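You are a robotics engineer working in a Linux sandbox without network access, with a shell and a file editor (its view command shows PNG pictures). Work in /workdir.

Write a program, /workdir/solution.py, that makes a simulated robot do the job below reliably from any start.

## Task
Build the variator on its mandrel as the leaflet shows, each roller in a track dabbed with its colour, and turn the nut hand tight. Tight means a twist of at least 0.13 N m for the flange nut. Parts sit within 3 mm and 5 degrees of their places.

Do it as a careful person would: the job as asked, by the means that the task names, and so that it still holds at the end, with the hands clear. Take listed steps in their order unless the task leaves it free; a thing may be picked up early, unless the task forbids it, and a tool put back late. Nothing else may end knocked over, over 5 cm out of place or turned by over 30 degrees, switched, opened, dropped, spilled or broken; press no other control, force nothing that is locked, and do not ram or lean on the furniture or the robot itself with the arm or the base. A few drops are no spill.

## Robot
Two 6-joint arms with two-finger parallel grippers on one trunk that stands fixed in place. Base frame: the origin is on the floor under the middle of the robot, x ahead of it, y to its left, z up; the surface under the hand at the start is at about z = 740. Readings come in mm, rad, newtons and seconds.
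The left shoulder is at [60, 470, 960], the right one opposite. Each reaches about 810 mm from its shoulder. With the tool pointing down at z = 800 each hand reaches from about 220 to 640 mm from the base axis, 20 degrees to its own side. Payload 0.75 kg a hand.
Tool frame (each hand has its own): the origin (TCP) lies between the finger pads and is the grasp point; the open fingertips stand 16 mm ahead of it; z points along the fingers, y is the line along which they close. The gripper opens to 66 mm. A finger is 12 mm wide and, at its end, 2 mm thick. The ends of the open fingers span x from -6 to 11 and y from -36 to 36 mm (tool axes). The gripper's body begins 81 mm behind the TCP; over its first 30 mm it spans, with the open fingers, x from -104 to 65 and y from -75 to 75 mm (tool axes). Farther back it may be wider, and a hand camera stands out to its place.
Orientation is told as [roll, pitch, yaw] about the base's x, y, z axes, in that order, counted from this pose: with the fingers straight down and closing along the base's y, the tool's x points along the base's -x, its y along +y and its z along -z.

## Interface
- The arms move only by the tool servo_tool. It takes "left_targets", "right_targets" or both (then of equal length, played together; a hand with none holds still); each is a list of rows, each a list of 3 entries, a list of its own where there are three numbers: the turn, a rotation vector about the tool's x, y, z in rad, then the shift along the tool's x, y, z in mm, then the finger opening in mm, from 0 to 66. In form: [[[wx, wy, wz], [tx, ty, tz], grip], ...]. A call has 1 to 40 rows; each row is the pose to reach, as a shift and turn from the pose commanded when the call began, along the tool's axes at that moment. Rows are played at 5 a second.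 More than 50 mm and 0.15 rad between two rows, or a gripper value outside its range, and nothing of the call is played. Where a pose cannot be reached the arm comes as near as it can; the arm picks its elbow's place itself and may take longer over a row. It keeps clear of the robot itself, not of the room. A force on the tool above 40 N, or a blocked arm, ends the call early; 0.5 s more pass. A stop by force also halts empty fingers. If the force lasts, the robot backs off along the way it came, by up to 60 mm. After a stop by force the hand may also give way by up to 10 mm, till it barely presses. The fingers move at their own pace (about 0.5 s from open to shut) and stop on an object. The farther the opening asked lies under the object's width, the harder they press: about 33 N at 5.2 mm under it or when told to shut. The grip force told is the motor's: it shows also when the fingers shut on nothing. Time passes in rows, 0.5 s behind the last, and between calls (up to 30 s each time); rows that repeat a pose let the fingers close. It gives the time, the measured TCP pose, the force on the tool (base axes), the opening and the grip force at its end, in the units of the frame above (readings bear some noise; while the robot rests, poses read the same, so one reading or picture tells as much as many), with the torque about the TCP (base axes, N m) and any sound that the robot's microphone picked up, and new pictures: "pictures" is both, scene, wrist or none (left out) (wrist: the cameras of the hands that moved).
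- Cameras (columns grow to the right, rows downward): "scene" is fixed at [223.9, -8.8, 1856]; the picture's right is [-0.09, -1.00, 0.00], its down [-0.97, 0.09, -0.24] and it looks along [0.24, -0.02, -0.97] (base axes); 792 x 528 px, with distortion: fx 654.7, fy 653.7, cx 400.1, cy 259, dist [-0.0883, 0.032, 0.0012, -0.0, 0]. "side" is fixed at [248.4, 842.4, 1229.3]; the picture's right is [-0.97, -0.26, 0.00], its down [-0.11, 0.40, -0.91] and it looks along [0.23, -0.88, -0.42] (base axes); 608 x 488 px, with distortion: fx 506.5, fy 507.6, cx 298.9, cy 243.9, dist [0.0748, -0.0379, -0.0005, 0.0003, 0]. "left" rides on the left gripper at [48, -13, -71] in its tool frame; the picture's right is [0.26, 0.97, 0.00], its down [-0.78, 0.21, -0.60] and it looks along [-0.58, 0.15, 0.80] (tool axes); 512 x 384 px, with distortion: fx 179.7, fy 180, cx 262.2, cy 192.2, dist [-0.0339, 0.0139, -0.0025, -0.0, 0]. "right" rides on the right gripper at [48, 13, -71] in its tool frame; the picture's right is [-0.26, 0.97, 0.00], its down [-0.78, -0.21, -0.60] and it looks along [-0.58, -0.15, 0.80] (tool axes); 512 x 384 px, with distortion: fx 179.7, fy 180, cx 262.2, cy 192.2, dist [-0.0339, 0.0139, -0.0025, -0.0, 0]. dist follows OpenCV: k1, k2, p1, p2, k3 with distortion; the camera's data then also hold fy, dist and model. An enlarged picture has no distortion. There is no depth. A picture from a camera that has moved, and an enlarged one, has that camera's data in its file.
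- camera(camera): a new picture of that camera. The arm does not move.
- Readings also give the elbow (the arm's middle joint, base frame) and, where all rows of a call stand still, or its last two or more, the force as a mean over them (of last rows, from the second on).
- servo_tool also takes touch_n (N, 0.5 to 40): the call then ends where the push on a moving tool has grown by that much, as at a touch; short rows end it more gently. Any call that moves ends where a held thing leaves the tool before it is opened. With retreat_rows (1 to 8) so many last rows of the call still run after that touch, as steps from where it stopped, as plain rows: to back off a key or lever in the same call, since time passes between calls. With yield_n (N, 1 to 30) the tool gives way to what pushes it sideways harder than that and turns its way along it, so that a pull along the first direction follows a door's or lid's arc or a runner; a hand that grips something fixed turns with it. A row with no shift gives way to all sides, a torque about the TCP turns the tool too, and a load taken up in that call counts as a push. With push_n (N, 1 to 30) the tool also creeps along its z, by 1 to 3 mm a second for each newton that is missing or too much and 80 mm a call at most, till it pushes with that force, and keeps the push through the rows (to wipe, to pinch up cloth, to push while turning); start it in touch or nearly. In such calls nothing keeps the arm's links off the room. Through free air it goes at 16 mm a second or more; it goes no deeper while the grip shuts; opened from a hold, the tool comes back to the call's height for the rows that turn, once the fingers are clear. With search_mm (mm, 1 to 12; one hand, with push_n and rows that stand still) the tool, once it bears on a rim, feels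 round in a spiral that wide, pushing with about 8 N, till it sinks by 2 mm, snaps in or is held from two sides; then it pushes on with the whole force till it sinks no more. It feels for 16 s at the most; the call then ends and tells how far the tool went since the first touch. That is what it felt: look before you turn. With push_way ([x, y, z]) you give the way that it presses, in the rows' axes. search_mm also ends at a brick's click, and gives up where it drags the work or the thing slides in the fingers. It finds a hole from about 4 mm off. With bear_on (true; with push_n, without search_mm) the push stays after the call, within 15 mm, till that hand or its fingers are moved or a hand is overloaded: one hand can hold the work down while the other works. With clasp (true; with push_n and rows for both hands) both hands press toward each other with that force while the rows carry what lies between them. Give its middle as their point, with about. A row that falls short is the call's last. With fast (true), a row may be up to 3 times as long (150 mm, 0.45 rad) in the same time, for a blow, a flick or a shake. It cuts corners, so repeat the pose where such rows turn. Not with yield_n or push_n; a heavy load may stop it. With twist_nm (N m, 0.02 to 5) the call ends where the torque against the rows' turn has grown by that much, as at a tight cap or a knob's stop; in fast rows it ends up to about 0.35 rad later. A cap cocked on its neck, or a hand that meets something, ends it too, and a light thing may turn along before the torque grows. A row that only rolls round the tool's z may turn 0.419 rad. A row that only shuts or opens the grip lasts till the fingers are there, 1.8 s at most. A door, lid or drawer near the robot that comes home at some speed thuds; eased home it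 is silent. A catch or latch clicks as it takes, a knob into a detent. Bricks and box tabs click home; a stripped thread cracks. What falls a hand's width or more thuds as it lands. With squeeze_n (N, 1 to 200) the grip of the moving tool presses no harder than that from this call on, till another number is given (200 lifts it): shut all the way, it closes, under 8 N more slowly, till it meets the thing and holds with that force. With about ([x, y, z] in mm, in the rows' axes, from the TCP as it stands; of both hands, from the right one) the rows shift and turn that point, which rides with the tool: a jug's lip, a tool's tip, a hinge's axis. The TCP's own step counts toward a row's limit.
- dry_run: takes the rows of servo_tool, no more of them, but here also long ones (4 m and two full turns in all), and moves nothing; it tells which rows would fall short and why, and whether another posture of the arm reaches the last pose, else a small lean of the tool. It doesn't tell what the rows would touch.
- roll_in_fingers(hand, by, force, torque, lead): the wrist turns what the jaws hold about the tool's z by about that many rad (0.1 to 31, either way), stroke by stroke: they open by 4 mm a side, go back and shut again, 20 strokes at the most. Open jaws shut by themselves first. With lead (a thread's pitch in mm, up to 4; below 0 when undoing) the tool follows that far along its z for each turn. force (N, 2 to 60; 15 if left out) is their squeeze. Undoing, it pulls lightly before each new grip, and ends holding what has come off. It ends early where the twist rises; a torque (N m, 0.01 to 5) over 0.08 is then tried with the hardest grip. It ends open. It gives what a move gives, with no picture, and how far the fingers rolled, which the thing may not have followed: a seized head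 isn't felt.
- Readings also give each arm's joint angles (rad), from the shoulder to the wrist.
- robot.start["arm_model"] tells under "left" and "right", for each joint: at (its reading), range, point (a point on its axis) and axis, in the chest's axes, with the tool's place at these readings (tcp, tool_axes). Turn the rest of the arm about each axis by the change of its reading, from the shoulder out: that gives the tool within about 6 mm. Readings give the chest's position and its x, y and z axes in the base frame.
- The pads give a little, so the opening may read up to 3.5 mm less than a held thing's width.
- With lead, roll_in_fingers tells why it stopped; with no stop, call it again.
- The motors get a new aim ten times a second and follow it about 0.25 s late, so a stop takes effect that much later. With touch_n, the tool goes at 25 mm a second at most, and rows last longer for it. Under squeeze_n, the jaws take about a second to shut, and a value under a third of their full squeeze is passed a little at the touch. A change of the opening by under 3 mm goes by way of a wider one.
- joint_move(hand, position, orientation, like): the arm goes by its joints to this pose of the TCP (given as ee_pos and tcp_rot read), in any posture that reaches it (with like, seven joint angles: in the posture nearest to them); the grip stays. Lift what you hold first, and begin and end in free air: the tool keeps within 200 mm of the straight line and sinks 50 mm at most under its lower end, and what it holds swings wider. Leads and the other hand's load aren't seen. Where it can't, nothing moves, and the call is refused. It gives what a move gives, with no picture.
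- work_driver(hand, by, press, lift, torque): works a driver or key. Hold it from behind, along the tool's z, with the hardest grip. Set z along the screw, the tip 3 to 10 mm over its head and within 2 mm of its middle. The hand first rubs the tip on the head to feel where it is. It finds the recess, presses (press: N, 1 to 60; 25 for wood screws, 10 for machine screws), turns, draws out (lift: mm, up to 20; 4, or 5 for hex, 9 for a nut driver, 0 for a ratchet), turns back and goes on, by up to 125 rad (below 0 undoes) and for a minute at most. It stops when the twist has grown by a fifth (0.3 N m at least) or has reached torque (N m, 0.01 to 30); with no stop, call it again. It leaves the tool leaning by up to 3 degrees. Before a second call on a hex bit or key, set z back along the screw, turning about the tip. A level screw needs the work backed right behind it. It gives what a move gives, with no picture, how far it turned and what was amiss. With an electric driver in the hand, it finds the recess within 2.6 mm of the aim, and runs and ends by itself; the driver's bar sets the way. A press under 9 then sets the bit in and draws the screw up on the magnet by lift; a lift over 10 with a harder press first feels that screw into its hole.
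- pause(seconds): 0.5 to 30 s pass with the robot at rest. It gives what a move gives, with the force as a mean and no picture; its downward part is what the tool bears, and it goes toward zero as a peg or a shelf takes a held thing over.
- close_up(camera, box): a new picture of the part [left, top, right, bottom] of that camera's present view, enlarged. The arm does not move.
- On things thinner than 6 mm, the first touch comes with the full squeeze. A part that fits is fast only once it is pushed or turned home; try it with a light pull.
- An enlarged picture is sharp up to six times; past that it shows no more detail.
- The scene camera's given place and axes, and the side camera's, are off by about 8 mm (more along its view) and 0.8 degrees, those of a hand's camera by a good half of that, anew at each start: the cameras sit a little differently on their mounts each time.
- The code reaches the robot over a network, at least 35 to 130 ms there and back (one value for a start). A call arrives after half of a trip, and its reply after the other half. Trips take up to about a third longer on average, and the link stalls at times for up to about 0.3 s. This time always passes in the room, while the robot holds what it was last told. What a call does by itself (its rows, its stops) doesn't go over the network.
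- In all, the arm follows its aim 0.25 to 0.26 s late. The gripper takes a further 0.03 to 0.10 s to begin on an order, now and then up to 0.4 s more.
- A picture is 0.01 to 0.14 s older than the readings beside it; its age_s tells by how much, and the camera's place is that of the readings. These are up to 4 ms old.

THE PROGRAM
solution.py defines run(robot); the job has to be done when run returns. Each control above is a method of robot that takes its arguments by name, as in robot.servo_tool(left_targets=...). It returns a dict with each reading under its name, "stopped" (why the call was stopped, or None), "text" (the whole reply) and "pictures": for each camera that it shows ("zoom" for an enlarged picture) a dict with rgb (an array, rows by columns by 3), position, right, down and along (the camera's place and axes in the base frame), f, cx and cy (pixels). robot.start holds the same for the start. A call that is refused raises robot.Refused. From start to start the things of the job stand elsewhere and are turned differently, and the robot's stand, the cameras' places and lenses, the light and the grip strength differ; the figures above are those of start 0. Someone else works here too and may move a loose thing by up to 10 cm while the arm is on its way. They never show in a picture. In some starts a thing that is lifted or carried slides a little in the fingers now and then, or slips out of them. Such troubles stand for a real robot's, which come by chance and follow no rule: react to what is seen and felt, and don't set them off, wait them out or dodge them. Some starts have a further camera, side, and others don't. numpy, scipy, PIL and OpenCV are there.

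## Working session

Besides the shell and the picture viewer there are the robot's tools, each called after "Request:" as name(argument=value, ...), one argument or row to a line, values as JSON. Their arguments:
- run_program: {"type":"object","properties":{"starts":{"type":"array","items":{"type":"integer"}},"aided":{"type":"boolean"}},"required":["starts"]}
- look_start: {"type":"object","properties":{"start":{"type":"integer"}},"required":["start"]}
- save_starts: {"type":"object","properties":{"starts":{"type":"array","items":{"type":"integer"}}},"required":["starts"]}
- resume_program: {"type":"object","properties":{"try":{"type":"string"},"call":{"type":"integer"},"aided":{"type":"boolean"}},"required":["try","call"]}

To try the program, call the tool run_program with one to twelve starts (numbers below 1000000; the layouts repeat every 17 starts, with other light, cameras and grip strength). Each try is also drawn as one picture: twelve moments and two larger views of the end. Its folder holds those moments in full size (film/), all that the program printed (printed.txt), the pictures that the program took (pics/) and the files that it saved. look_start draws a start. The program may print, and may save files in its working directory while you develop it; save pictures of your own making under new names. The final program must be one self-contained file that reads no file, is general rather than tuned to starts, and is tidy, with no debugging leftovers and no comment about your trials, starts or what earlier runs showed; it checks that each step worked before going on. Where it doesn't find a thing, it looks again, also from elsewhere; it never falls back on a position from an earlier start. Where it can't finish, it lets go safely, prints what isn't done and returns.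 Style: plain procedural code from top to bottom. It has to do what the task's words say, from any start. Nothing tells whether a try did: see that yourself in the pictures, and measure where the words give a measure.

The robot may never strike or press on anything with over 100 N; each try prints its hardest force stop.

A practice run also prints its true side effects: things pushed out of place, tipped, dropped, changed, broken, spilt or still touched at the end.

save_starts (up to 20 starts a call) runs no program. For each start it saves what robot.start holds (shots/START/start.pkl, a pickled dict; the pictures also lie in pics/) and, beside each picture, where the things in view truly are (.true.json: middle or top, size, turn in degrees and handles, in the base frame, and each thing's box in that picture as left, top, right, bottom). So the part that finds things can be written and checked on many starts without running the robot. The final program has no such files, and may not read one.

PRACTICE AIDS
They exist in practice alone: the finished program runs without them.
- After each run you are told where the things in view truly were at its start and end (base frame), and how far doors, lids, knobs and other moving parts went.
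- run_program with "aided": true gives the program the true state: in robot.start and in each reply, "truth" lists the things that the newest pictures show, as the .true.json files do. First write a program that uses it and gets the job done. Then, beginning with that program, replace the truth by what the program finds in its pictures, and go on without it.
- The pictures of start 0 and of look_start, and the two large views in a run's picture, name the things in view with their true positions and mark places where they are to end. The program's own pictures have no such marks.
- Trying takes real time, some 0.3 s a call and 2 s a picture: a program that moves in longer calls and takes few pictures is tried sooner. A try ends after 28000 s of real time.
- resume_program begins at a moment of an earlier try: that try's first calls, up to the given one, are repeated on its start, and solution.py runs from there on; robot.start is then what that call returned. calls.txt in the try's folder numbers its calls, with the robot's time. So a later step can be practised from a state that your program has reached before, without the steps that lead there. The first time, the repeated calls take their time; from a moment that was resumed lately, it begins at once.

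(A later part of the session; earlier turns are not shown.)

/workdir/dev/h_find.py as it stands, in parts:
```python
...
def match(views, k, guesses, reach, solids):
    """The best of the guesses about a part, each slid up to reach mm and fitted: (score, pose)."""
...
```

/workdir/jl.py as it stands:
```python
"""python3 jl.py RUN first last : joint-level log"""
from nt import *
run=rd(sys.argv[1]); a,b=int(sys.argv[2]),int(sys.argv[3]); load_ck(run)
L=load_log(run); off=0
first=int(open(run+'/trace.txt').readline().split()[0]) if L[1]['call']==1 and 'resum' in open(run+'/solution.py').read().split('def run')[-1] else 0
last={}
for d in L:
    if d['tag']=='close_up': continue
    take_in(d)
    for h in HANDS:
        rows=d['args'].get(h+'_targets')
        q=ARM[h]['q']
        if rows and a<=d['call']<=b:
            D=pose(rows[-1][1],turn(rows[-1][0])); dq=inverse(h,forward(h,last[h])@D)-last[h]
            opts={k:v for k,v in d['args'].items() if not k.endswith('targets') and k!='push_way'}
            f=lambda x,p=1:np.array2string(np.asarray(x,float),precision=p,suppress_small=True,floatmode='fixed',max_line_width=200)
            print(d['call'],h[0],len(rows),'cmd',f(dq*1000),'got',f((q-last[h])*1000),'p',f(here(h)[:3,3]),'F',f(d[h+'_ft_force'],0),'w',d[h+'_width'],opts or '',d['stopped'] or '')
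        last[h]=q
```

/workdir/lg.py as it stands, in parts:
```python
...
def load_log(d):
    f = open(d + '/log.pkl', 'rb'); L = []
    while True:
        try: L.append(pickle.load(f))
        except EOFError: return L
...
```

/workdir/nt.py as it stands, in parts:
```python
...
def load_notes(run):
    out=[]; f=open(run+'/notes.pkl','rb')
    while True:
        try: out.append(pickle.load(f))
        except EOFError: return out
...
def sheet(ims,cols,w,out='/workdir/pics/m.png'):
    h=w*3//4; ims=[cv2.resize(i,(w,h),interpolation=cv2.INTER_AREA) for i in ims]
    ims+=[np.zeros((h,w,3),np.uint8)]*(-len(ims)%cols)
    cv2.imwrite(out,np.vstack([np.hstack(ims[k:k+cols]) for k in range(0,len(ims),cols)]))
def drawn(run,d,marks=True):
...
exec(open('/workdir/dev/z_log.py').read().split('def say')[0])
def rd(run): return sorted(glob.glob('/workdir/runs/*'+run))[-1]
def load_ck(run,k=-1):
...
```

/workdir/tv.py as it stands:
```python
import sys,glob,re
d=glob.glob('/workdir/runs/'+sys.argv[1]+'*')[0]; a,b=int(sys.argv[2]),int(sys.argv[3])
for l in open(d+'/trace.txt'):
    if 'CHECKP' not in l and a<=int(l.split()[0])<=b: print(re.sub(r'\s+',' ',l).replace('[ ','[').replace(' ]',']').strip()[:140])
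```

View /workdir/runs/030_start90/film.png

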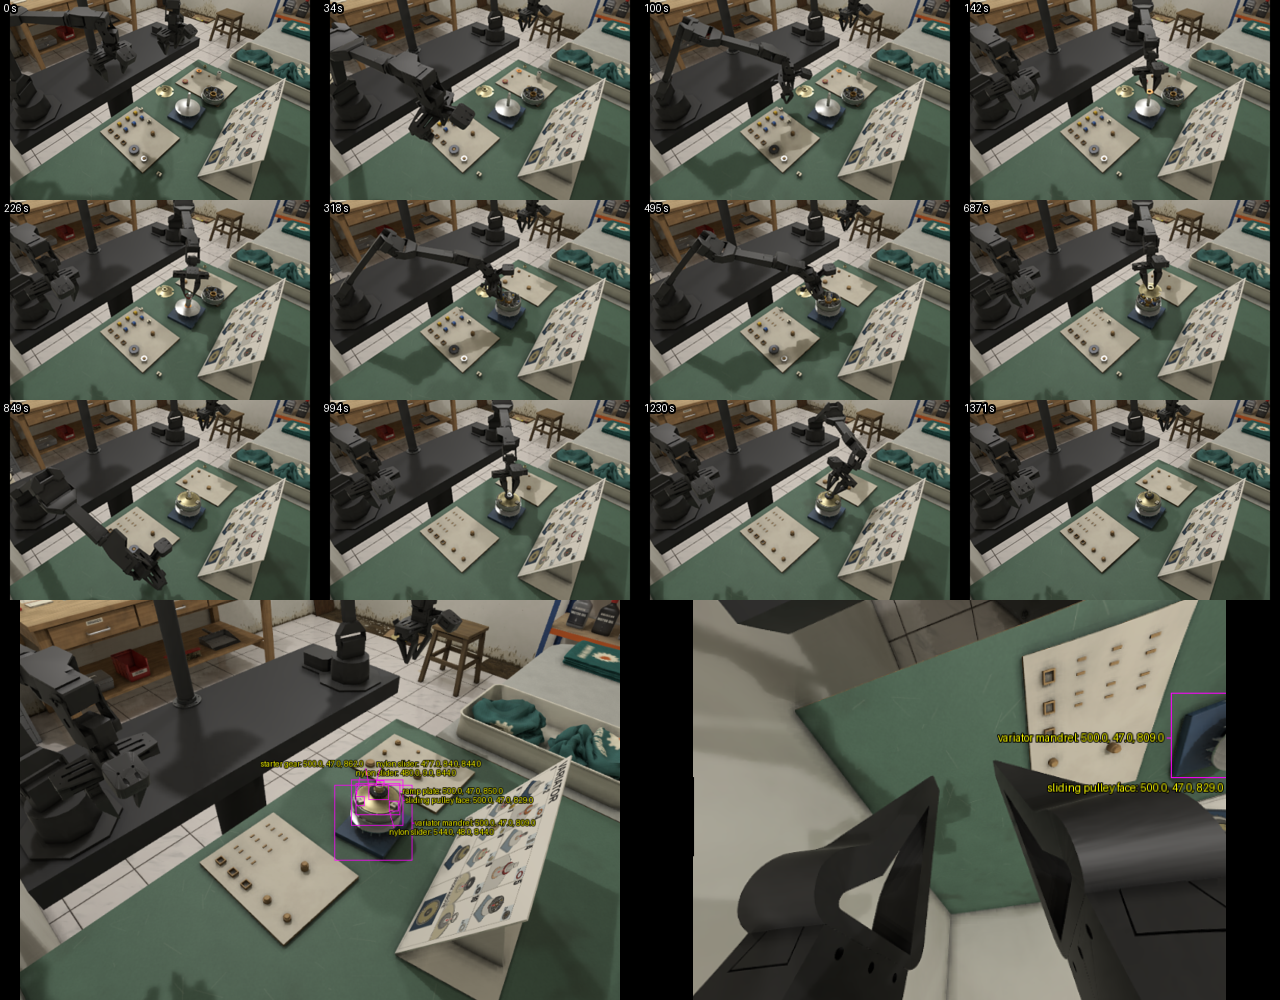

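```bash
cd /workdir; python3 - <<'E'
from nt import *
import re
for s in (85,87,88,90,91,93,97,98,101):
    r=rd('030_start%d'%s); L=load_log(r)
    wall={d['call']:d['wall']-L[0]['wall'] for d in L}
    seen={}
    for l in open(r+'/trace.txt'):
        m=re.match(r' *(\d+) +(\d+) CHECKPOINT (.*) cpu',l)
        if m and m[3] not in seen: seen[m[3]]=(int(m[2]),round(wall[int(m[1])]))
    print(s,' '.join('%s %d/%d'%(k.split()[-1][:6],*v) for k,v in seen.items()),'end',round(L[-1]['wall']-L[0]['wall']),'cpu',round(L[-1]['cpu']))
E
python3 tv.py 030_start90 715 870 | cut -c1-200 | grep -v -e CHECKP -e " nut v" | sed 's/the commanded pose is now the measured one//'
```

```text
85 survey 117/256 shim 117/256 boss 150/311 ring 196/376 face 226/426 roller 260/495 plate 598/1200 slider 769/1576 gear 993/2000 washer 1047/2111 nut 1085/2188 tighte 1120/2251 end 3829 cpu 76
87 survey 119/253 shim 119/253 boss 158/329 ring 198/399 face 228/453 roller 265/513 plate 572/1177 slider 614/1275 gear 805/1760 washer 839/1828 nut 888/1915 tighte 970/2045 end 3189 cpu 72
88 survey 134/272 shim 134/272 boss 166/331 ring 287/522 face 317/578 roller 356/643 plate 739/1369 slider 772/1441 gear 955/1845 end 2005 cpu 71
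90 survey 117/242 shim 117/242 boss 176/347 ring 209/402 face 245/457 roller 287/548 plate 661/1270 slider 698/1329 gear 877/1758 washer 938/1835 nut 997/1931 tighte 1037/1994 end 3183 cpu 67
91 survey 123/258 shim 123/258 boss 158/317 ring 193/373 face 221/420 roller 249/469 plate 520/971 slider 647/1291 gear 855/1766 washer 885/1812 nut 926/1877 tighte 955/1928 end 3058 cpu 58
93 survey 126/254 shim 126/254 boss 164/329 ring 203/397 face 238/457 roller 275/521 plate 563/1044 slider 624/1179 gear 824/1578 washer 859/1649 nut 965/1889 tighte 1000/1943 end 2978 cpu 64
97 survey 126/261 shim 126/261 boss 162/326 ring 198/385 face 227/431 roller 257/487 plate 484/909 slider 563/1115 gear 766/1458 washer 811/1530 nut 846/1605 end 1635 cpu 62
98 survey 118/253 shim 118/253 boss 155/316 ring 217/415 face 257/486 roller 287/536 plate 508/904 slider 545/978 gear 695/1309 washer 724/1364 nut 784/1475 tighte 818/1540 end 2520 cpu 59
101 survey 125/267 shim 125/267 boss 167/344 ring 226/447 face 272/519 roller 326/620 plate 582/1104 slider 632/1215 gear 845/1727 washer 889/1812 nut 919/1870 tighte 994/1977 end 9840 cpu 81
715 1029 settled [-0.16 1.62 -2.57]
718 1032 settled [-0.29 0.19 1.66]
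719 1033 crept to [0.36 -0.29 0.11] force [-2.6 2.9 8.]
720 1034 crept to [0.33 -0.25 0.12] force [-9.7 8.7 6.1]
720 1034 left 0.12 lift 0
723 1037 off [0.29 -0.02 0.52 -0.01 -0.09 0.9]
723 1037 TIGHTEN left -130.9 [0.57 0.21 -0.8]
725 1040 work sliding pulley face v176 0.84
725 1040 off [-0.31 -0.57 0.28 0.05 -0.05 0.07]
725 1040 work ramp plate v176 0.91
725 1040 off [-0.56 -0.89 0.08 -0.39 -0. -2.41]
726 1040 nut at [0.29 -0.06 136.92] tilt [-0.33 -0.14] yaw -140.11 believed -139.85
729 1044 settled [0.75 -0.76 2.76]
732 1048 settled [0.6 -2.23 4.61]
735 1052 settled [0.78 0.37 -0.88]
736 1053 closed 16.1 for 18
737 1061 turned [-10.27 -121.65] None [-16.7 11.4 0.2] [-0.17 -0.03 0.18] 16.1
739 1062 nut at [0.31 0.58 136.85] tilt [0.08 0.72] yaw 97.97 believed 98.24
741 1070 closed 16. for 18
742 1076 turned [-12.18 -119.26] None [-14.4 7.9 1.7] [0. 0.04 0.18] 16.
744 1078 nut at [0.33 0.38 136.29] tilt [0.16 0.66] yaw -20.62 believed -21.29
746 1085 closed 16. for 18
747 1092 turned [-10.77 -119.7] None [-12.7 6.7 0.4] [-0.22 0.07 0.21] 16.
749 1093 nut at [0.19 0.61 135.85] tilt [0.25 0.59] yaw -140.02 believed -140.32
751 1100 closed 16.4 for 18
752 1107 turned [-10.18 -120.81] None [-14.7 8.5 0.3] [-0.19 -0.03 0.15] 16.4
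754 1108 nut at [0.45 0.53 135.31] tilt [0.19 0.82] yaw 99.15 believed 99.16
756 1116 closed 16. for 18
757 1122 turned [-11. -120.09] None [-14.7 8.2 0.] [-0.2 0.03 0.19] 16.
759 1123 nut at [0.45 0.34 135.02] tilt [0.07 0.75] yaw -20.67 believed -20.93
761 1131 closed 16.1 for 18
762 1137 turned [-10.82 -120.96] None [-15.5 9.9 0.4] [-0.2 -0.11 0.17] 16.1
764 1139 nut at [0.39 0.69 134.17] tilt [0.04 0.6] yaw -141.03 believed -141.63
766 1147 closed 16.2 for 18
767 1153 turned [-11.18 -120.1] None [-14. 7.8 0.5] [0.11 -0.18 0.12] 16.2
769 1154 nut at [0.61 0.37 133.7] tilt [0.03 0.62] yaw 98.79 believed 98.88
771 1162 closed 16.2 for 18
772 1168 turned [-11.36 -120.98] None [-16.4 10.9 1.] [-0.2 -0.09 0.17] 16.1
774 1169 nut at [0.44 0.48 133.26] tilt [0.13 0.84] yaw -21.67 believed -22.19
776 1177 closed 16.2 for 18
777 1183 turned [-11.82 -119.09] None [-12.6 6.5 0.8] [0.06 -0.09 0.17] 16.2
779 1184 nut at [0.32 0.44 132.96] tilt [0.19 0.73] yaw -140.28 believed -140.76
781 1192 closed 16.2 for 18
782 1198 turned [-10.44 -120.76] None [-14.5 8.2 -0.1] [-0.12 0.03 0.14] 16.2
784 1199 nut at [0.24 0.48 132.42] tilt [0.2 0.86] yaw 98.6 believed 98.96
786 1207 closed 16.3 for 18
787 1214 turned [-11.55 -120.05] None [-12.4 6.4 0.4] [-0.15 0.02 0.21] 16.3
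789 1215 nut at [0.59 0.57 131.72] tilt [0.21 0.76] yaw -20.65 believed -21.45
791 1222 closed 16.1 for 18
792 1228 turned [-10.8 -120.79] None [-14.7 8.1 0.] [-0.04 -0.26 0.17] 16.1
794 1230 nut at [0.44 0.61 131.13] tilt [0.1 0.61] yaw -140.88 believed -141.44
796 1237 closed 16. for 18
797 1244 turned [-11.04 -120.92] None [-14.2 8.2 1.3] [-0.2 0.02 0.18] 16.
799 1245 nut at [0.77 0.46 130.85] tilt [0.15 0.72] yaw 98.61 believed 98.2
801 1253 closed 16.1 for 18
802 1259 turned [-11.54 -119.48] None [-15.3 8.2 0.3] [-0.09 -0.2 0.12] 16.1
804 1260 nut at [0.37 0.6 130.52] tilt [0.03 0.89] yaw -20.71 believed -20.87
806 1268 closed 16. for 18
807 1274 turned [-10.86 -120.2] None [-13.9 7.5 0.4] [-0.21 -0.01 0.18] 16.
809 1276 nut at [0.35 0.54 129.82] tilt [0.1 0.58] yaw -140.52 believed -140.91
811 1283 closed 16.1 for 18
812 1289 turned [-10.67 -120.93] None [-14.3 9.1 -0.3] [-0.14 -0.09 0.21] 16.1
814 1290 nut at [0.47 0.64 129.37] tilt [0.25 0.81] yaw 98.59 believed 98.55
816 1298 closed 16.1 for 18
817 1303 turned [-11.56 -44.33] stopped in row 9 (left hand): the torque grew by the amount asked; the commanded pose is now the measured on
819 1304 nut at [-0.13 0.28 129.22] tilt [-0.13 -0.1] yaw 56.33 believed 54.27
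821 1307 closed 15.7 for 18
822 1309 turned [-53.83 -18.06] stopped in row 7 (left hand): the held thing left the tool;  [0.6 
824 1310 nut at [-0.16 0.22 128.98] tilt [-0.57 0.27] yaw 55.75 believed 38.26
824 1310 SETBACK stopped in row 7 (left hand): the held thing left the tool; 
826 1313 TIGHTEN left -135.75 [0.54 0.26 -0.8]
828 1317 work sliding pulley face v196 0.78
828 1317 off [-0.1 0.46 -0.05 0.12 0.14 -0.32]
828 1317 work ramp plate v196 0.88
828 1317 off [0.12 0.11 -0.11 -0.05 0.17 -0.07]
829 1317 nut at [0.52 -0.19 128.88] tilt [-0.23 -0.07] yaw 55.65 believed 55.75
832 1321 settled [-0.34 -0.71 0.15]
833 1323 closed 16. for 18
834 1324 turned [-0.1 -2.53] stopped in row 3 (left hand): the torque grew by the amount asked;  [
836 1325 nut at [0.1 0.08 129.16] tilt [-0.52 -0.24] yaw 53.03 believed 53.12
838 1328 closed 15.8 for 18
839 1330 turned [-2.72 -16.24] stopped in row 4 (left hand): the held thing left the tool;  [-7.6 
841 1331 nut at [0.22 -0.17 128.87] tilt [-0.6 -0.23] yaw 52.48 believed 36.79
841 1331 SETBACK stopped in row 4 (left hand): the held thing left the tool; 
843 1334 TIGHTEN left -135.75 [0.56 0.23 -0.8]
845 1335 work sliding pulley face v200 0.78
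845 1335 off [0.08 0.09 0.26 0.1 -0.07 -0.23]
845 1335 work ramp plate v200 0.9
845 1335 off [-0.01 -0.02 0.21 -0.02 -0.12 -5.05]
846 1335 nut at [0.43 -0.18 129.] tilt [-0.25 -0.12] yaw 52.58 believed 52.48
849 1340 settled [-0.61 -0.3 -0.62]
850 1342 closed 16.3 for 18
851 1347 turned [-59.9 -75.16] None [-14.5 7.7 2.5] [-0.02 0.14 0.41] 17.2
853 1348 nut at [0.55 0.71 129.3] tilt [0.4 0.81] yaw -11.71 believed -22.58
855 1356 closed 16. for 18
856 1357 turned [-4.19 -3.1] stopped in row 3 (left hand): the torque grew by the amount asked;  [
858 1359 nut at [0.38 -0.19 129.29] tilt [-0.31 -0.28] yaw -11.96 believed -14.81
860 1362 closed 15.7 for 18
861 1363 turned [-4.44 -11.21] stopped in row 4 (left hand): the torque grew by the amount asked; 
863 1364 nut at [0.19 -0.21 129.05] tilt [-0.61 -0.2] yaw -12.13 believed -23.17
```

```bash
cd /workdir; cat > tt.py <<'E'
"""python3 tt.py RUN [skip] : the tightening, compactly"""
import sys,glob,re
run=sorted(glob.glob('/workdir/runs/*'+sys.argv[1]))[-1]; out=[]; on=False
for l in open(run+'/trace.txt'):
    l=re.sub(r' +',' ',l.strip()); on|='TIGHTEN' in l
    l=re.sub(r'stopped in row (\d+) \(\w+ hand\): the (held|torque|\w+).*?measured one',r'STOP\1:\2',l)
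    w=l.split(' ',2)
    if not on: continue
    if w[2].startswith('TIGHTEN'): out.append(l)
    elif w[2].startswith('closed'): out.append('%s %s w%s'%(w[0],w[1],w[2].split()[1]))
    elif w[2].startswith(('turned','nut at','SETBACK')): out[-1]+=' | '+w[2].replace('turned ','').replace('nut at','@').replace('believed','/')
a=int(sys.argv[2]) if len(sys.argv)>2 else 0; b=int(sys.argv[3]) if len(sys.argv)>3 else None
print('\n'.join(out[a:b]))
E
python3 tt.py 030_start90 -9; echo; python3 tt.py 030_start85 0 4; python3 tt.py 030_start85 -14; echo; python3 tt.py 030_start91 0 3;  python3 tt.py 030_start91 -13
```

```text
816 1298 w16.1 | [-11.56 -44.33] STOP9:torque [-1.8 3.8 -3. ] [-0.18 -0.14 -0.03] 16.3 | @ [ -0.13 0.28 129.22] tilt [-0.13 -0.1 ] yaw 56.33 / 54.27
821 1307 w15.7 | [-53.83 -18.06] STOP7:held [0.6 0.2 0.6] [ 0.09 0.12 -0.12] 0.1 | @ [ -0.16 0.22 128.98] tilt [-0.57 0.27] yaw 55.75 / 38.26 | SETBACK STOP7:held
826 1313 TIGHTEN left -135.75 [ 0.54 0.26 -0.8 ] | @ [ 0.52 -0.19 128.88] tilt [-0.23 -0.07] yaw 55.65 / 55.75
833 1323 w16. | [-0.1 -2.53] STOP3:torque [-8.2 13.1 -2.1] [ 0.03 -0.09 -0.31] 16. | @ [ 0.1 0.08 129.16] tilt [-0.52 -0.24] yaw 53.03 / 53.12
838 1328 w15.8 | [ -2.72 -16.24] STOP4:held [-7.6 9.9 0.6] [-0.07 0.04 -0.08] 0.2 | @ [ 0.22 -0.17 128.87] tilt [-0.6 -0.23] yaw 52.48 / 36.79 | SETBACK STOP4:held
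843 1334 TIGHTEN left -135.75 [ 0.56 0.23 -0.8 ] | @ [ 0.43 -0.18 129. ] tilt [-0.25 -0.12] yaw 52.58 / 52.48
850 1342 w16.3 | [-59.9 -75.16] None [-14.5 7.7 2.5] [-0.02 0.14 0.41] 17.2 | @ [ 0.55 0.71 129.3 ] tilt [0.4 0.81] yaw -11.71 / -22.58
855 1356 w16. | [-4.19 -3.1 ] STOP3:torque [-6.1 9. -1.4] [-0.17 0.09 -0.06] 16.7 | @ [ 0.38 -0.19 129.29] tilt [-0.31 -0.28] yaw -11.96 / -14.81
860 1362 w15.7 | [ -4.44 -11.21] STOP4:torque [-6. 10.9 0.3] [-0.06 0.03 -0.09] 0.1 | @ [ 0.19 -0.21 129.05] tilt [-0.61 -0.2 ] yaw -12.13 / -23.17

781 1120 TIGHTEN left -96.96 [ 0.69 0.02 -0.72] | @ [ 0.24 -0.25 136.48] tilt [-0.34 -0.11] yaw 151.96 / 152.23
797 1140 w16.1 | [ -0.26 -96.26] None [-14.1 9.9 1.7] [ 0.19 -0.01 0.16] 16. | @ [ 0.54 -0.47 136.22] tilt [0.06 0.33] yaw 55.19 / 55.7
802 1152 w21.7 | SETBACK the fingers did not close on the part
805 1156 TIGHTEN left -101.81 [ 0.69 0.06 -0.72] | @ [ 0.29 -0.09 136.18] tilt [-0.42 -0.28] yaw 54.89 / 55.19
965 1469 w16.2 | [-41.4 -61.18] None [-14.3 7.9 -0.5] [-0.25 -0.01 0.24] 16.2 | @ [ 0.81 -0.82 129.33] tilt [0.05 0.13] yaw -128.23 / -128.43
970 1480 w16.1 | [-42.37 -59. ] None [-16.6 10.5 -0.5] [-0.09 0.11 0.19] 16.1 | @ [ 0.69 -0.73 129.19] tilt [0.01 0.13] yaw 173.23 / 172.78
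975 1490 w21.7 | SETBACK the fingers did not close on the part
978 1494 TIGHTEN left -101.81 [ 0.69 0.04 -0.72] | @ [ 0.4 -0.21 129.11] tilt [-0.38 -0.27] yaw 173.78 / 173.23
985 1502 w16.1 | [-39.45 -62.37] None [-16. 9.2 2. ] [0.17 0. 0.15] 16.1 | @ [ 0.9 -0.73 129.1 ] tilt [-0.03 0.21] yaw 111.34 / 111.41
990 1513 w21.7 | SETBACK the fingers did not close on the part
993 1517 TIGHTEN left -106.66 [ 0.68 0.14 -0.72] | @ [ 0.47 -0.33 129.02] tilt [-0.5 -0.24] yaw 110.37 / 111.34
1003 1529 w16. | [-50.97 -55.72] None [-16.4 8.9 2.2] [0.18 0. 0.15] 16. | @ [ 0.87 -0.7 128.61] tilt [-0.14 0.14] yaw 54.37 / 54.65
1008 1539 w21. | SETBACK the fingers did not close on the part
1011 1543 TIGHTEN left -101.81 [ 0.69 0.05 -0.72] | @ [ -0. -0.33 128.78] tilt [-0.24 -0.18] yaw 49.79 / 54.37
1021 1554 w16.2 | [-44.58 -56.98] None [-14.9 8.4 0.9] [0.1 0.09 0.26] 16.2 | @ [ 0.7 -0.7 128.56] tilt [0.03 0.14] yaw -5.46 / -7.19
1026 1565 w16.2 | [-39.83 -62.82] None [-16. 10. 0.1] [-0.09 0.01 0.02] 17.3 | @ [ 0.81 -0.85 128.49] tilt [-0.16 0.31] yaw -77.37 / -68.28
1031 1576 w16. | [-51.74 -3.8 ] STOP3:torque [0.8 0. 2.7] [0.07 0.27 0.06] 16.5 | @ [ 0.96 -0. 128.36] tilt [ 0.08 -0.27] yaw -77.49 / -81.17
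1036 1582 w15.6 | [-51.86 -12.94] STOP5:held [ 9.5 -5.8 -0.4] [ 0.13 0.16 -0.08] 0. | @ [ 0.83 0.12 128.62] tilt [-0.12 0.03] yaw -77.95 / -90.43 | SETBACK STOP5:held

720 955 TIGHTEN left -189.08 [-0. -0. -1.] | @ [ 0.12 -0.19 137.57] tilt [-0.01 -0.22] yaw 49.05 / 49.13
731 973 w16.4 | [ -20.1 -168.74] None [ 5.6 -6.4 -5.1] [-0.02 -0.17 0.11] 16.4 | @ [ 0.95 -0.25 136. ] tilt [-0.16 0.13] yaw -119.44 / -119.7
736 990 w16.6 | [ -8.58 -180.19] None [ 7. -10. 0.6] [-0.14 -0.19 0.1 ] 16.6 | @ [ 0.91 -0.45 135.2 ] tilt [-0.3 0.06] yaw 60.66 / 60.37
776 1134 w16.2 | [ -7.84 -180.24] None [ 7.2 -9. -1.1] [-0.06 0.12 0.16] 16.2 | @ [ 0.85 -0.14 129.36] tilt [ 0.01 -0.09] yaw 60.86 / 61.06
781 1153 w16.4 | [ -8.28 -178.47] STOP28:torque [-1.2 1.7 0.2] [ 0.05 -0.03 -0.18] 16.3 | @ [ 0.61 -0.16 128.85] tilt [ 0.06 -0.07] yaw -115.12 / -117.61
786 1170 w15.9 | [ -4.26 -110.88] STOP17:held [-4.8 6.7 -0.8] [-0.08 -0.07 -0.13] 0.1 | @ [ 0.63 0.01 129.1 ] tilt [ 0.14 -0.02] yaw 123.12 / 133.99 | SETBACK STOP17:held
791 1180 TIGHTEN left -189.08 [ 0. 0. -1.] | @ [ 0.09 0.67 127.95] tilt [-1.84 -1.02] yaw 122.93 / 123.33
801 1194 w16.2 | [ -0.18 -104.12] STOP16:held [ 0. -0.9 -4.7] [ 0. 0.06 -0.12] 0. | @ [ 0.61 -0.16 129.02] tilt [ 0.23 -0.04] yaw 1.59 / 18.82 | SETBACK STOP16:held
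806 1204 TIGHTEN left -189.08 [ 0. 0. -1.] | @ [ -0.06 0.58 128.18] tilt [-1.64 -1.69] yaw 1.59 / 1.6
813 1215 w16.2 | [ -60. -128.41] None [ 5.8 -7.6 -2.5] [0.03 0.07 0.35] 17.1 | @ [ 0.81 -0.47 129.09] tilt [-0.03 -0.14] yaw -119.96 / -126.82
818 1230 w16.1 | [ -1.55 -62.26] STOP10:torque [-0.4 1.3 1.5] [-0.05 -0.04 -0.37] 15. | @ [ 0.73 0.17 128.85] tilt [-0.03 0.51] yaw 178.71 / 177.79
823 1240 w16.2 | [ -2.88 -118.76] STOP19:held [-2. 3.1 -1.7] [-0.04 0.06 -0.15] 0. | @ [ 0.41 -0.15 129.3 ] tilt [ 0.17 -0.04] yaw 58.18 / 59.95 | SETBACK STOP19:held
828 1250 TIGHTEN left -189.08 [ 0. 0. -1.] | @ [ -0.07 0.53 128.11] tilt [-1.62 -1.6 ] yaw 58.56 / 58.1
835 1260 w16.3 | [ -9.62 -159.12] STOP26:held [-2.9 4. 0.1] [-0.03 -0.05 -0.11] 0. | @ [ 1.05 -0.82 128.4 ] tilt [2.5 1.24] yaw -123.37 / -100.56 | SETBACK STOP26:held
840 1272 TIGHTEN left -189.08 [ 0. 0. -1.] | @ [ 0.22 -0.46 129.4 ] tilt [0.24 0.08] yaw -123.14 / -123.37
847 1283 w16.2 | [ -9.76 -144.48] STOP22:held [-3.7 5.3 -0.7] [-0.04 -0.07 -0.11] 0. | @ [ 0.53 -0.43 129.23] tilt [ 0.11 -0.09] yaw 115.41 / 92.39 | SETBACK STOP22:held
```

```bash
cd /workdir; python3 tt.py 030_start101 0 26 | cut -c1-200; echo ...; python3 tt.py 030_start101 -5 | cut -c1-200;  for k in "ramp plate" "nylon slider" "starter gear" washer "flange nut"; do echo $k; grep -h -A1 "seated $k" runs/030_start*/trace.txt | grep off | sed 's/.*off//' | tr -d '[]' | awk '{printf "%s ", $3}'; echo; done
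```

```text
702 994 TIGHTEN right -111.51 [-0.06 0.69 -0.72] | @ [ 0.31 -0.12 135.95] tilt [0.5 7.31] yaw 174.33 / 175.09
715 1010 w21.9 | SETBACK the fingers did not close on the part
718 1014 TIGHTEN right -111.51 [-0.05 0.69 -0.72] | @ [ -0.49 0.31 136.38] tilt [ 0.07 -0.03] yaw 174.64 / 174.33
725 1021 w16. | [ -9.69 -102.03] None [ -9.3 -14.8 0.7] [-0.01 -0.24 0.18] 16. | @ [ -0.95 0.43 136.02] tilt [-0.13 0.09] yaw 73.09 / 72.61
730 1034 w16.1 | [-51.24 -60. ] None [-10. -13.8 -0.6] [-0.07 -0.04 0.2 ] 16.1 | @ [ -1.06 0.46 135.92] tilt [-0.27 0.14] yaw 14.18 / 13.08
735 1044 w16.4 | [-50.15 -60.64] None [-11. -14.5 0.5] [ 0.04 -0.21 0.18] 16.4 | @ [ -1.17 0.36 135.71] tilt [-0.12 0.01] yaw -46.73 / -46.46
740 1055 w16.3 | [-51.06 -59.46] None [-12.9 -16. 1.8] [-0.05 -0.05 0.16] 16.3 | @ [ -1.16 0.39 135.35] tilt [-0.05 -0.05] yaw -106.08 / -106.19
745 1065 w16.5 | [-50.41 -60.11] None [ -9.6 -14.4 -0.5] [-0.02 -0.06 0.2 ] 16.5 | @ [ -1.16 0.21 135.16] tilt [-0.05 0.06] yaw -165.61 / -166.2
750 1077 w16.5 | [-49.93 -60.97] None [-10.4 -14.4 0.8] [-0.06 0.04 0.2 ] 16.5 | @ [ -1.03 0.51 134.75] tilt [-0.06 -0.03] yaw 133.27 / 133.42
755 1089 w16.1 | [-51.06 -60.58] None [ -9.8 -14.1 -0.3] [ 0. -0.06 0.22] 16.1 | @ [ -1.07 0.4 134.59] tilt [-0.14 0.13] yaw 73.03 / 72.69
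760 1101 w16.4 | [-51.29 -60.41] None [-10.1 -14.9 -0.3] [-0.08 -0.07 0.23] 16.4 | @ [ -1.12 0.43 134.35] tilt [-0.12 0.03] yaw 13.43 / 12.63
765 1113 w16.4 | [-50.9 -60.33] None [ -9.8 -11.3 1. ] [-0.04 -0.05 0.18] 16.4 | @ [ -0.98 0.39 133.92] tilt [-0.16 -0. ] yaw -47.03 / -46.9
770 1124 w16.2 | [-51.35 -60.01] None [-10.5 -14.7 0. ] [ 0.07 -0.21 0.17] 16.2 | @ [ -0.9 0.3 133.88] tilt [-0.09 0.04] yaw -106.52 / -107.04
775 1135 w16.4 | [-50.84 -60.11] None [-12.7 -15.8 0.4] [-0.04 -0.16 0.08] 16.4 | @ [ -0.96 0.2 133.6 ] tilt [-0.23 0.07] yaw -166.71 / -166.63
780 1146 w16.3 | [-51.04 -61.06] None [-12.1 -16.2 -0.1] [-0.01 -0.2 0.19] 16.2 | @ [ -0.95 0.65 133.18] tilt [-0.05 0.09] yaw 132.36 / 132.23
785 1158 w16.5 | [-51.97 -59.7 ] None [-10.3 -14.4 0.5] [-0.05 -0.16 0.22] 16.5 | @ [ -1.28 0.56 133.05] tilt [-0.13 0.11] yaw 73.42 / 72.66
790 1170 w16.3 | [-50.9 -60.75] None [-13.5 -16.1 1.3] [-0.03 -0.15 0.13] 16.3 | @ [ -1.16 0.56 132.95] tilt [-0.09 0.07] yaw 13.02 / 12.67
795 1182 w22.1 | SETBACK the fingers did not close on the part
798 1186 TIGHTEN right -121.2 [-0.16 0.68 -0.72] | @ [ -1.34 0.21 132.6 ] tilt [-0.01 -0.23] yaw 13.57 / 13.02
805 1197 w20.2 | [-59.45 -61.91] None [-10.7 -15.8 0.3] [-0.13 -0.04 0.19] 16.2 | @ [ -1.36 0.53 132.57] tilt [-0.1 0.11] yaw -47.91 / -48.34
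810 1211 w16.5 | [ -0.94 -121.36] None [-12.5 -16.6 1. ] [-0.09 -0.07 0.21] 16.5 | @ [ -1.43 0.6 132.14] tilt [-0.06 0.14] yaw -168. / -169.27
815 1229 w16.2 | [ -1.03 -121.22] None [-15.6 -19.9 2. ] [-0.08 0.04 0.2 ] 16.5 | @ [ -1.24 0.77 131.55] tilt [-0.1 0.22] yaw 71.94 / 70.78
820 1249 w16.2 | [ -1.09 -120.72] None [-15.5 -19.1 1.8] [-0.05 -0.19 0.18] 16.2 | @ [ -1.23 0.5 131.19] tilt [-0.2 0.2] yaw -48.24 / -48.78
825 1267 w15.9 | [ -1.27 -121.1 ] None [-17.4 -21.5 1.8] [-0.06 -0.16 0.21] 16.3 | @ [ -1.63 0.67 130.64] tilt [-0.13 0.23] yaw -168.19 / -169.34
830 1286 w16.5 | [ -1.22 -121.95] None [-16.4 -19.7 1.2] [-0.01 0.18 0.17] 16.5 | @ [ -1.49 0.95 130.18] tilt [0.02 0.07] yaw 71.44 / 69.86
835 1306 w16.3 | [ -1.58 -120.96] None [-16.5 -19.6 1.6] [-0.12 0.07 0.18] 16.3 | @ [ -1.39 1.1 129.48] tilt [-0.02 0.16] yaw -47.96 / -49.51
...
1492 3307 w16.2 | [-22.35 -93.47] None [ -7.6 -13.6 -0.2] [0. 0.04 0.22] 18.5 | @ [ -1.66 1.37 128.1 ] tilt [-0.11 0.03] yaw 49.35 / 76.02
1497 3321 w16.7 | [-22.5 -94.46] None [-10.8 -15.2 0.1] [-0.04 -0.1 0.11] 18.7 | @ [ -1.77 1.04 128.34] tilt [-0.08 0.05] yaw -70.74 / -45.11
1502 3336 w16.2 | [-22.59 -93.59] None [ -6.3 -10.2 1.1] [ 0.09 -0.02 0.18] 18.3 | @ [ -1.83 1.06 128.33] tilt [-0.06 0.1 ] yaw 169.43 / -164.33
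1507 3351 w16.3 | [-22.42 -94.06] None [ -8.7 -13.7 0.3] [ 0.01 -0.02 0.25] 18.8 | @ [ -1.76 1.04 128.33] tilt [-0.08 -0.04] yaw 49.46 / 75.37
1512 3366 w16.1 | [-22.39 -93.83] None [ -8.3 -13.5 0.9] [0. 0.05 0.2 ] 18.6 | @ [ -1.62 1.04 128.21] tilt [-0.07 0.07] yaw -70.75 / -44.37 | SETBACK the nut does not come tight
ramp plate
1.87 1.94 2.02 2.2 2.3 1.99 1.76 2.38 2.34 
nylon slider
1.87 1.84 1.83 1.61 1.63 0.98 3.52 2.15 0.34 1.92 2.2 2.06 6.51 7.26 7.01 2.11 1.39 0.26 1.46 1.29 1.94 2.17 1.81 1.33 2.32 0.93 6. 2.01 2.01 2.4 2.64 2.37 2.07 
starter gear
2.23 2.26 2.01 1.69 2.47 1.63 2.43 2.32 
washer
1.79 1.9 1.83 2.15 2.22 1.42 2.15 2.52 
flange nut
-0.23 0.39 0.36 0.52 -0. 0.21 0.54 
```

```bash
cd /workdir
f() { python3 tv.py 030_start$1 $2 $3 | cut -c1-150 | grep -v -e CHECKP | sed 's/; the commanded pose is now the measured one//'; echo; }; f 88 690 726; f 89 398 415;  f 97 545 583 | grep -v settled | head -60
```

```text
690 951 crept to [-0.55 -0.97 -3.05] force [-0.2 -1. 5.9]
690 951 left -3.05 lift 1
693 955 work mandrel v204 0.66
693 955 off [0.09 0.12 0.2 0. -0.01 -0.06]
693 955 work sliding pulley face v204 0.72
693 955 off [0.18 0.14 -0.02 0.13 -0.12 -1.66]
693 955 work ramp plate v204 0.7
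693 955 off [-0.12 -0.16 -0.34 -0.09 0.03 2.57]
694 955 seated nylon slider v205 0.68
694 955 off [-0.09 0.19 2.11 -0.65 0.26 1.75]
694 955 MOVE starter gear right 13.55 1 53.7
697 968 loose starter gear v206 0.79
697 968 moved [0.37 0.11 0.03 0.03 0. -0.09]
700 972 settled [1.48 -1.05 0.67]
703 976 settled [-0.42 1.24 0.88]
704 978 closed 40.6 for 41.7
706 979 held starter gear v207 0.74
706 979 slid [0.16 -0.12 -0.5 -0.32 -0.14 0.23] width 40.6
706 979 PUT starter gear right True 11.68 0 49.7
708 984 held starter gear v208 0.7
708 984 slid [0.09 -0.01 0.03 -0.06 0.04 0.04] width 40.6
709 984 work sliding pulley face v209 0.68
709 984 off [-0.64 -1.14 -0.63 -0.18 -0.01 0.95]
709 984 work ramp plate v209 0.7
709 984 off [-0.62 -0.78 0.03 1.23 -0.23 0.24]
712 988 settled [-1.19 -0.01 -1.87]
715 991 settled [0.81 -0.36 -0.19]
716 993 crept to [1.29 3.97 18.8] force [-0.5 0.3 6.6]
717 996 crept to [1.64 5.35 17.87] force [0.9 2.7 7.4]
718 998 crept to [1.95 5.72 17.19] force [0.5 0.9 7.2]
719 1000 crept to [1.37 4.95 13.57] force [2.6 6. 6.6]
720 1001 crept to [1.62 5.11 12.24] force [3.7 7.1 6.9]
721 1003 crept to [1.71 5.21 12.24] force [3.2 5.2 7.8]
721 1003 left 12.24 lift 0
723 1004 held starter gear v210 0.37
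723 1004 slid [-18.11 -0.51 10.78 2.82 26.85 -3.58] width 39.1
724 1004 work mandrel v211 0.66
724 1004 off [-0.02 -0.43 0.16 -0.03 -0.03 -0.43]
724 1004 work sliding pulley face v211 0.72
724 1004 off [-0.01 0.35 -0.08 -0.2 0. 0.44]
724 1004 work ramp plate v211 0.67
724 1004 off [0.11 0.58 -0.01 0.3 -0.22 0.57]
724 1004 PUT starter gear right None inf None None
726 1010 held starter gear v212 0.36
726 1010 slid [-4.58 -5.68 -7.66 -7.03 -9.35 -3.91] width 39.1
726 1010 PUT starter gear right None inf None None
726 1010 SETBACK no place to put the starter gear down

398 625 settled [0.07 -0.84 -2.12]
401 629 settled [-0.06 1.05 0.46]
404 632 settled [0.57 -0.14 0.77]
405 634 crept to [0.45 1.77 3.11] force [1.2 1.3 6.3]
406 635 crept to [0.55 2.27 2.61] force [2.2 3.4 6.3]
407 636 crept to [0.57 2.58 2.51] force [-0.7 -0.8 7.5]
407 636 left 2.51 lift 3
409 639 SETBACK stopped in row 4 (right hand): the held thing left the tool
411 642 MOVE roller right 18.56 1 26
413 645 loose roller v114 0.25
413 645 SETBACK the roller is not where it was

554 806 crept to [0.63 0.8 3.54] force [2. 3.3 5.9]
555 807 crept to [0.63 0.9 3.34] force [1.4 3.2 6.5]
555 807 left 3.34 lift 0
558 811 seated starter gear v155 0.71
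558 811 off [0.13 -0.12 2.43 0.01 0.06 -1.82]
558 811 MOVE washer right 15.46 1 37.
560 816 loose washer v156 0.55
560 816 moved [-2.26 -1.49 -0.02 -0.06 0.01 -0.]
567 825 closed 23.8 for 25.
569 827 held washer v157 0.57
569 827 slid [-1.39 -0.28 -0.01 -0.5 -1.49 0.22] width 23.8
569 827 PUT washer right True 12.31 3 33.
571 832 held washer v158 0.56
571 832 slid [0.06 -0.03 -0.07 0.51 -0.31 -0.19] width 23.8
572 832 work mandrel v159 0.59
572 832 off [0.33 0.1 -0.03 0.01 -0. -0.31]
572 832 work sliding pulley face v159 0.74
572 832 off [-0.19 -0.28 -0.15 0.09 0.15 -0.29]
572 832 work ramp plate v159 0.78
572 832 off [-0.09 -0.2 0.18 -0.38 0.12 1.18]
579 842 crept to [0.55 1.37 3.36] force [3.5 5.2 8.8]
580 843 crept to [0.55 1.37 3.26] force [2.8 5.5 8.6]
580 843 left 3.26 lift 3
583 846 seated washer v160 0.82
583 846 off [-0.73 -0.38 2.15 -0.04 0.04 0.]
583 846 MOVE flange nut None inf 0 None
583 846 SETBACK no way to take the flange nut
```

```bash
cd /workdir; python3 - <<'E'
from nt import *
r=rd('030_start88')
ims=[drawn(r,d) for d in load_notes(r) if d['n'] in (208,210,212) and 'held' in d['tag']]
r=rd('030_start89')
ims+=[drawn(r,d) for d in load_notes(r) if d['n'] in (112,114)][:3]
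print(len(ims))
sheet(ims,3,600)
E
python3 jl.py 030_start88 712 722 | cut -c1-200; python3 jl.py 030_start89 404 412 | cut -c1-230; python3 cl.py 030_start89 407 408; grep -n "the held thing" runs/030_start89/calls.txt | cut -c1-300
```

```text
5
712 r 2 cmd [ 2.9  6.0  5.5  0.0 -9.7  0.0] got [  0.8   6.0   0.6  15.7  -5.3 -14.4] p [373.3 125.0 898.1] F [ 0. -1.  3.] w 40.6 {'touch_n': 25} 
713 r 4 cmd [  0.7  -9.0 -12.3  -8.8  23.3   1.5] got [  4.4 -18.1  22.2 -20.3   4.5  10.1] p [370.8 120.9 900.2] F [5. 8. 1.] w 40.6  
714 r 2 cmd [  1.8   3.2   0.0  -0.1 -26.1   0.1] got [  2.9  -0.2  -2.4  -1.1 -18.4   5.1] p [371.1 124.7 903.6] F [ -4. -10.  -0.] w 40.6 {'touch_n': 25} 
715 r 2 cmd [ -0.0   9.0   3.6  -0.0 -10.4   0.0] got [-0.3 14.3 -5.0  3.3 -2.1 -4.5] p [371.1 125.3 896.4] F [ -8. -14.   0.] w 40.6 {'touch_n': 25} 
716 r 8 cmd [-0.0  0.0  0.0  0.0  0.0 -0.0] got [  0.1  10.0   6.4   2.2 -37.7  -3.0] p [373.1 128.7 891.6] F [-0.  0.  7.] w 40.6 {'push_n': 4.5} 
717 r 8 cmd [ 0.0  0.0  0.0 -0.0  0.0  0.0] got [  0.3   0.6   7.0   3.2 -18.4  -1.5] p [373.4 129.9 890.6] F [1. 3. 7.] w 40.3 {'push_n': 4.5} 
718 r 7 cmd [ 0.0  0.0  0.0 -0.0  0.0  0.0] got [-0.7  1.7  0.0  3.4 -3.5 -3.2] p [373.7 130.2 889.9] F [0. 1. 7.] w 40.3 {'push_n': 4.5} 
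719 r 7 cmd [ 0.0  0.0  0.0  0.0 -0.0 -0.0] got [  0.4  -0.4  13.8   0.6 -14.3  -0.4] p [373.1 129.4 886.3] F [3. 6. 7.] w 40.2 {'push_n': 4.5} 
720 r 6 cmd [ 0.0  0.0  0.0 -0.0  0.0 -0.0] got [ -0.0   0.3   5.9   0.5 -10.4  -1.7] p [373.3 129.5 885.0] F [4. 7. 7.] w 39.1 {'push_n': 4.5} 
721 r 6 cmd [ 0.0  0.0 -0.0 -0.0  0.0  0.0] got [-0.1  0.6 -1.1  0.1  0.5 -0.1] p [373.4 129.6 885.0] F [3. 5. 8.] w 39.1 {'push_n': 4.5} 
722 r 4 cmd [-10.3 -16.7 -85.6  -4.7 143.2  16.3] got [  0.7  -6.0 -62.5   2.4 127.0  11.3] p [368.5 126.2 899.5] F [-1.  2. -0.] w 39.1  
404 r 2 cmd [ 0.2  7.1  2.6  0.0 -8.8  0.0] got [ 0.9 10.3 -2.7  0.8 -4.6 -0.0] p [503.4  48.0 852.8] F [ 0. -0.  2.] w 12.8 {'touch_n': 25} 
405 r 5 cmd [ 0.0  0.0  0.0 -0.0 -0.0 -0.0] got [  0.2   3.4  17.8   3.0 -34.1  -3.9] p [504.2  49.4 846.9] F [1. 1. 6.] w 12.8 {'push_n': 4.5} 
406 r 3 cmd [ 0.0  0.0 -0.0 -0.0  0.0  0.0] got [-0.4  0.2  2.5  3.4 -5.5 -2.8] p [504.3  49.8 846.3] F [2. 3. 6.] w 12.8 {'push_n': 4.5} 
407 r 3 cmd [ 0.0  0.0  0.0 -0.0  0.0  0.0] got [ 0.3  0.6 -0.4 -0.1 -1.2  0.3] p [504.3  50.1 846.2] F [-1. -1.  8.] w 12.8 {'push_n': 4.5} 
408 r 3 cmd [ 0.0 -0.0  0.0  0.0 -0.0 -0.0] got [ 0.5  5.7 -4.0  7.3  2.7 -2.8] p [503.1  50.9 843.8] F [1. 3. 8.] w 19.7  
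409 r 6 cmd [ -8.0 -79.0 -99.2  -7.5 148.1  15.6] got [ -1.7 -14.8 -37.9 -14.2  67.0   8.2] p [504.0  47.8 862.0] F [4. 4. 2.] w 20.7  stopped in row 4 (right hand): the held thing left the tool; the commanded pose is now the meas
410 r 3 cmd [-0.0  0.0  0.0  0.0 -0.0 -0.0] got [-0.5  6.1  1.2  0.9 -2.2 -2.1] p [503.9  47.3 857.7] F [5. 5. 1.] w 17.7  
411 r 9 cmd [  -5.3 -121.6  -60.1   -6.8  138.8   11.3] got [  -0.4 -100.8  -46.7   -7.4  135.2   11.2] p [498.7  41.1 931.1] F [ 4.  5. -5.] w 17.7  
412 r 8 cmd [   4.5 -125.6  480.5  118.2 -571.6 -134.6] got [  -2.8 -156.4  469.1  116.7 -566.4 -133.2] p [496.9  46.3 910.8] F [-2. -5.  2.] w 25.7  
407 right tool z [ 0.3   0.41 -0.86] x [-0.51 -0.69 -0.51] tcp [-22.3 -26.2 105.9]
   sliding pulley face -0.1 tool [ 8.7  8.  15.2] at r,z 35.3 88.4
   roller -1.4 tool [-8.3  8.3 -3.8] at r,z 30.6 113.4
   roller 10.1 tool [-2.   9.  13.2] at r,z 27.8 95.6
408 right tool z [ 0.29  0.41 -0.86] x [-0.52 -0.69 -0.51] tcp [-23.5 -25.3 103.4]
   sliding pulley face -1.1 tool [ 7.5 22.9 -9.8] at r,z 52.4 108.4
   roller 3.5 tool [-8.3 11.8 -3.8] at r,z 32.4 111.0
   roller 7.2 tool [-2.7 13.3 11.2] at r,z 30.8 95.3
```

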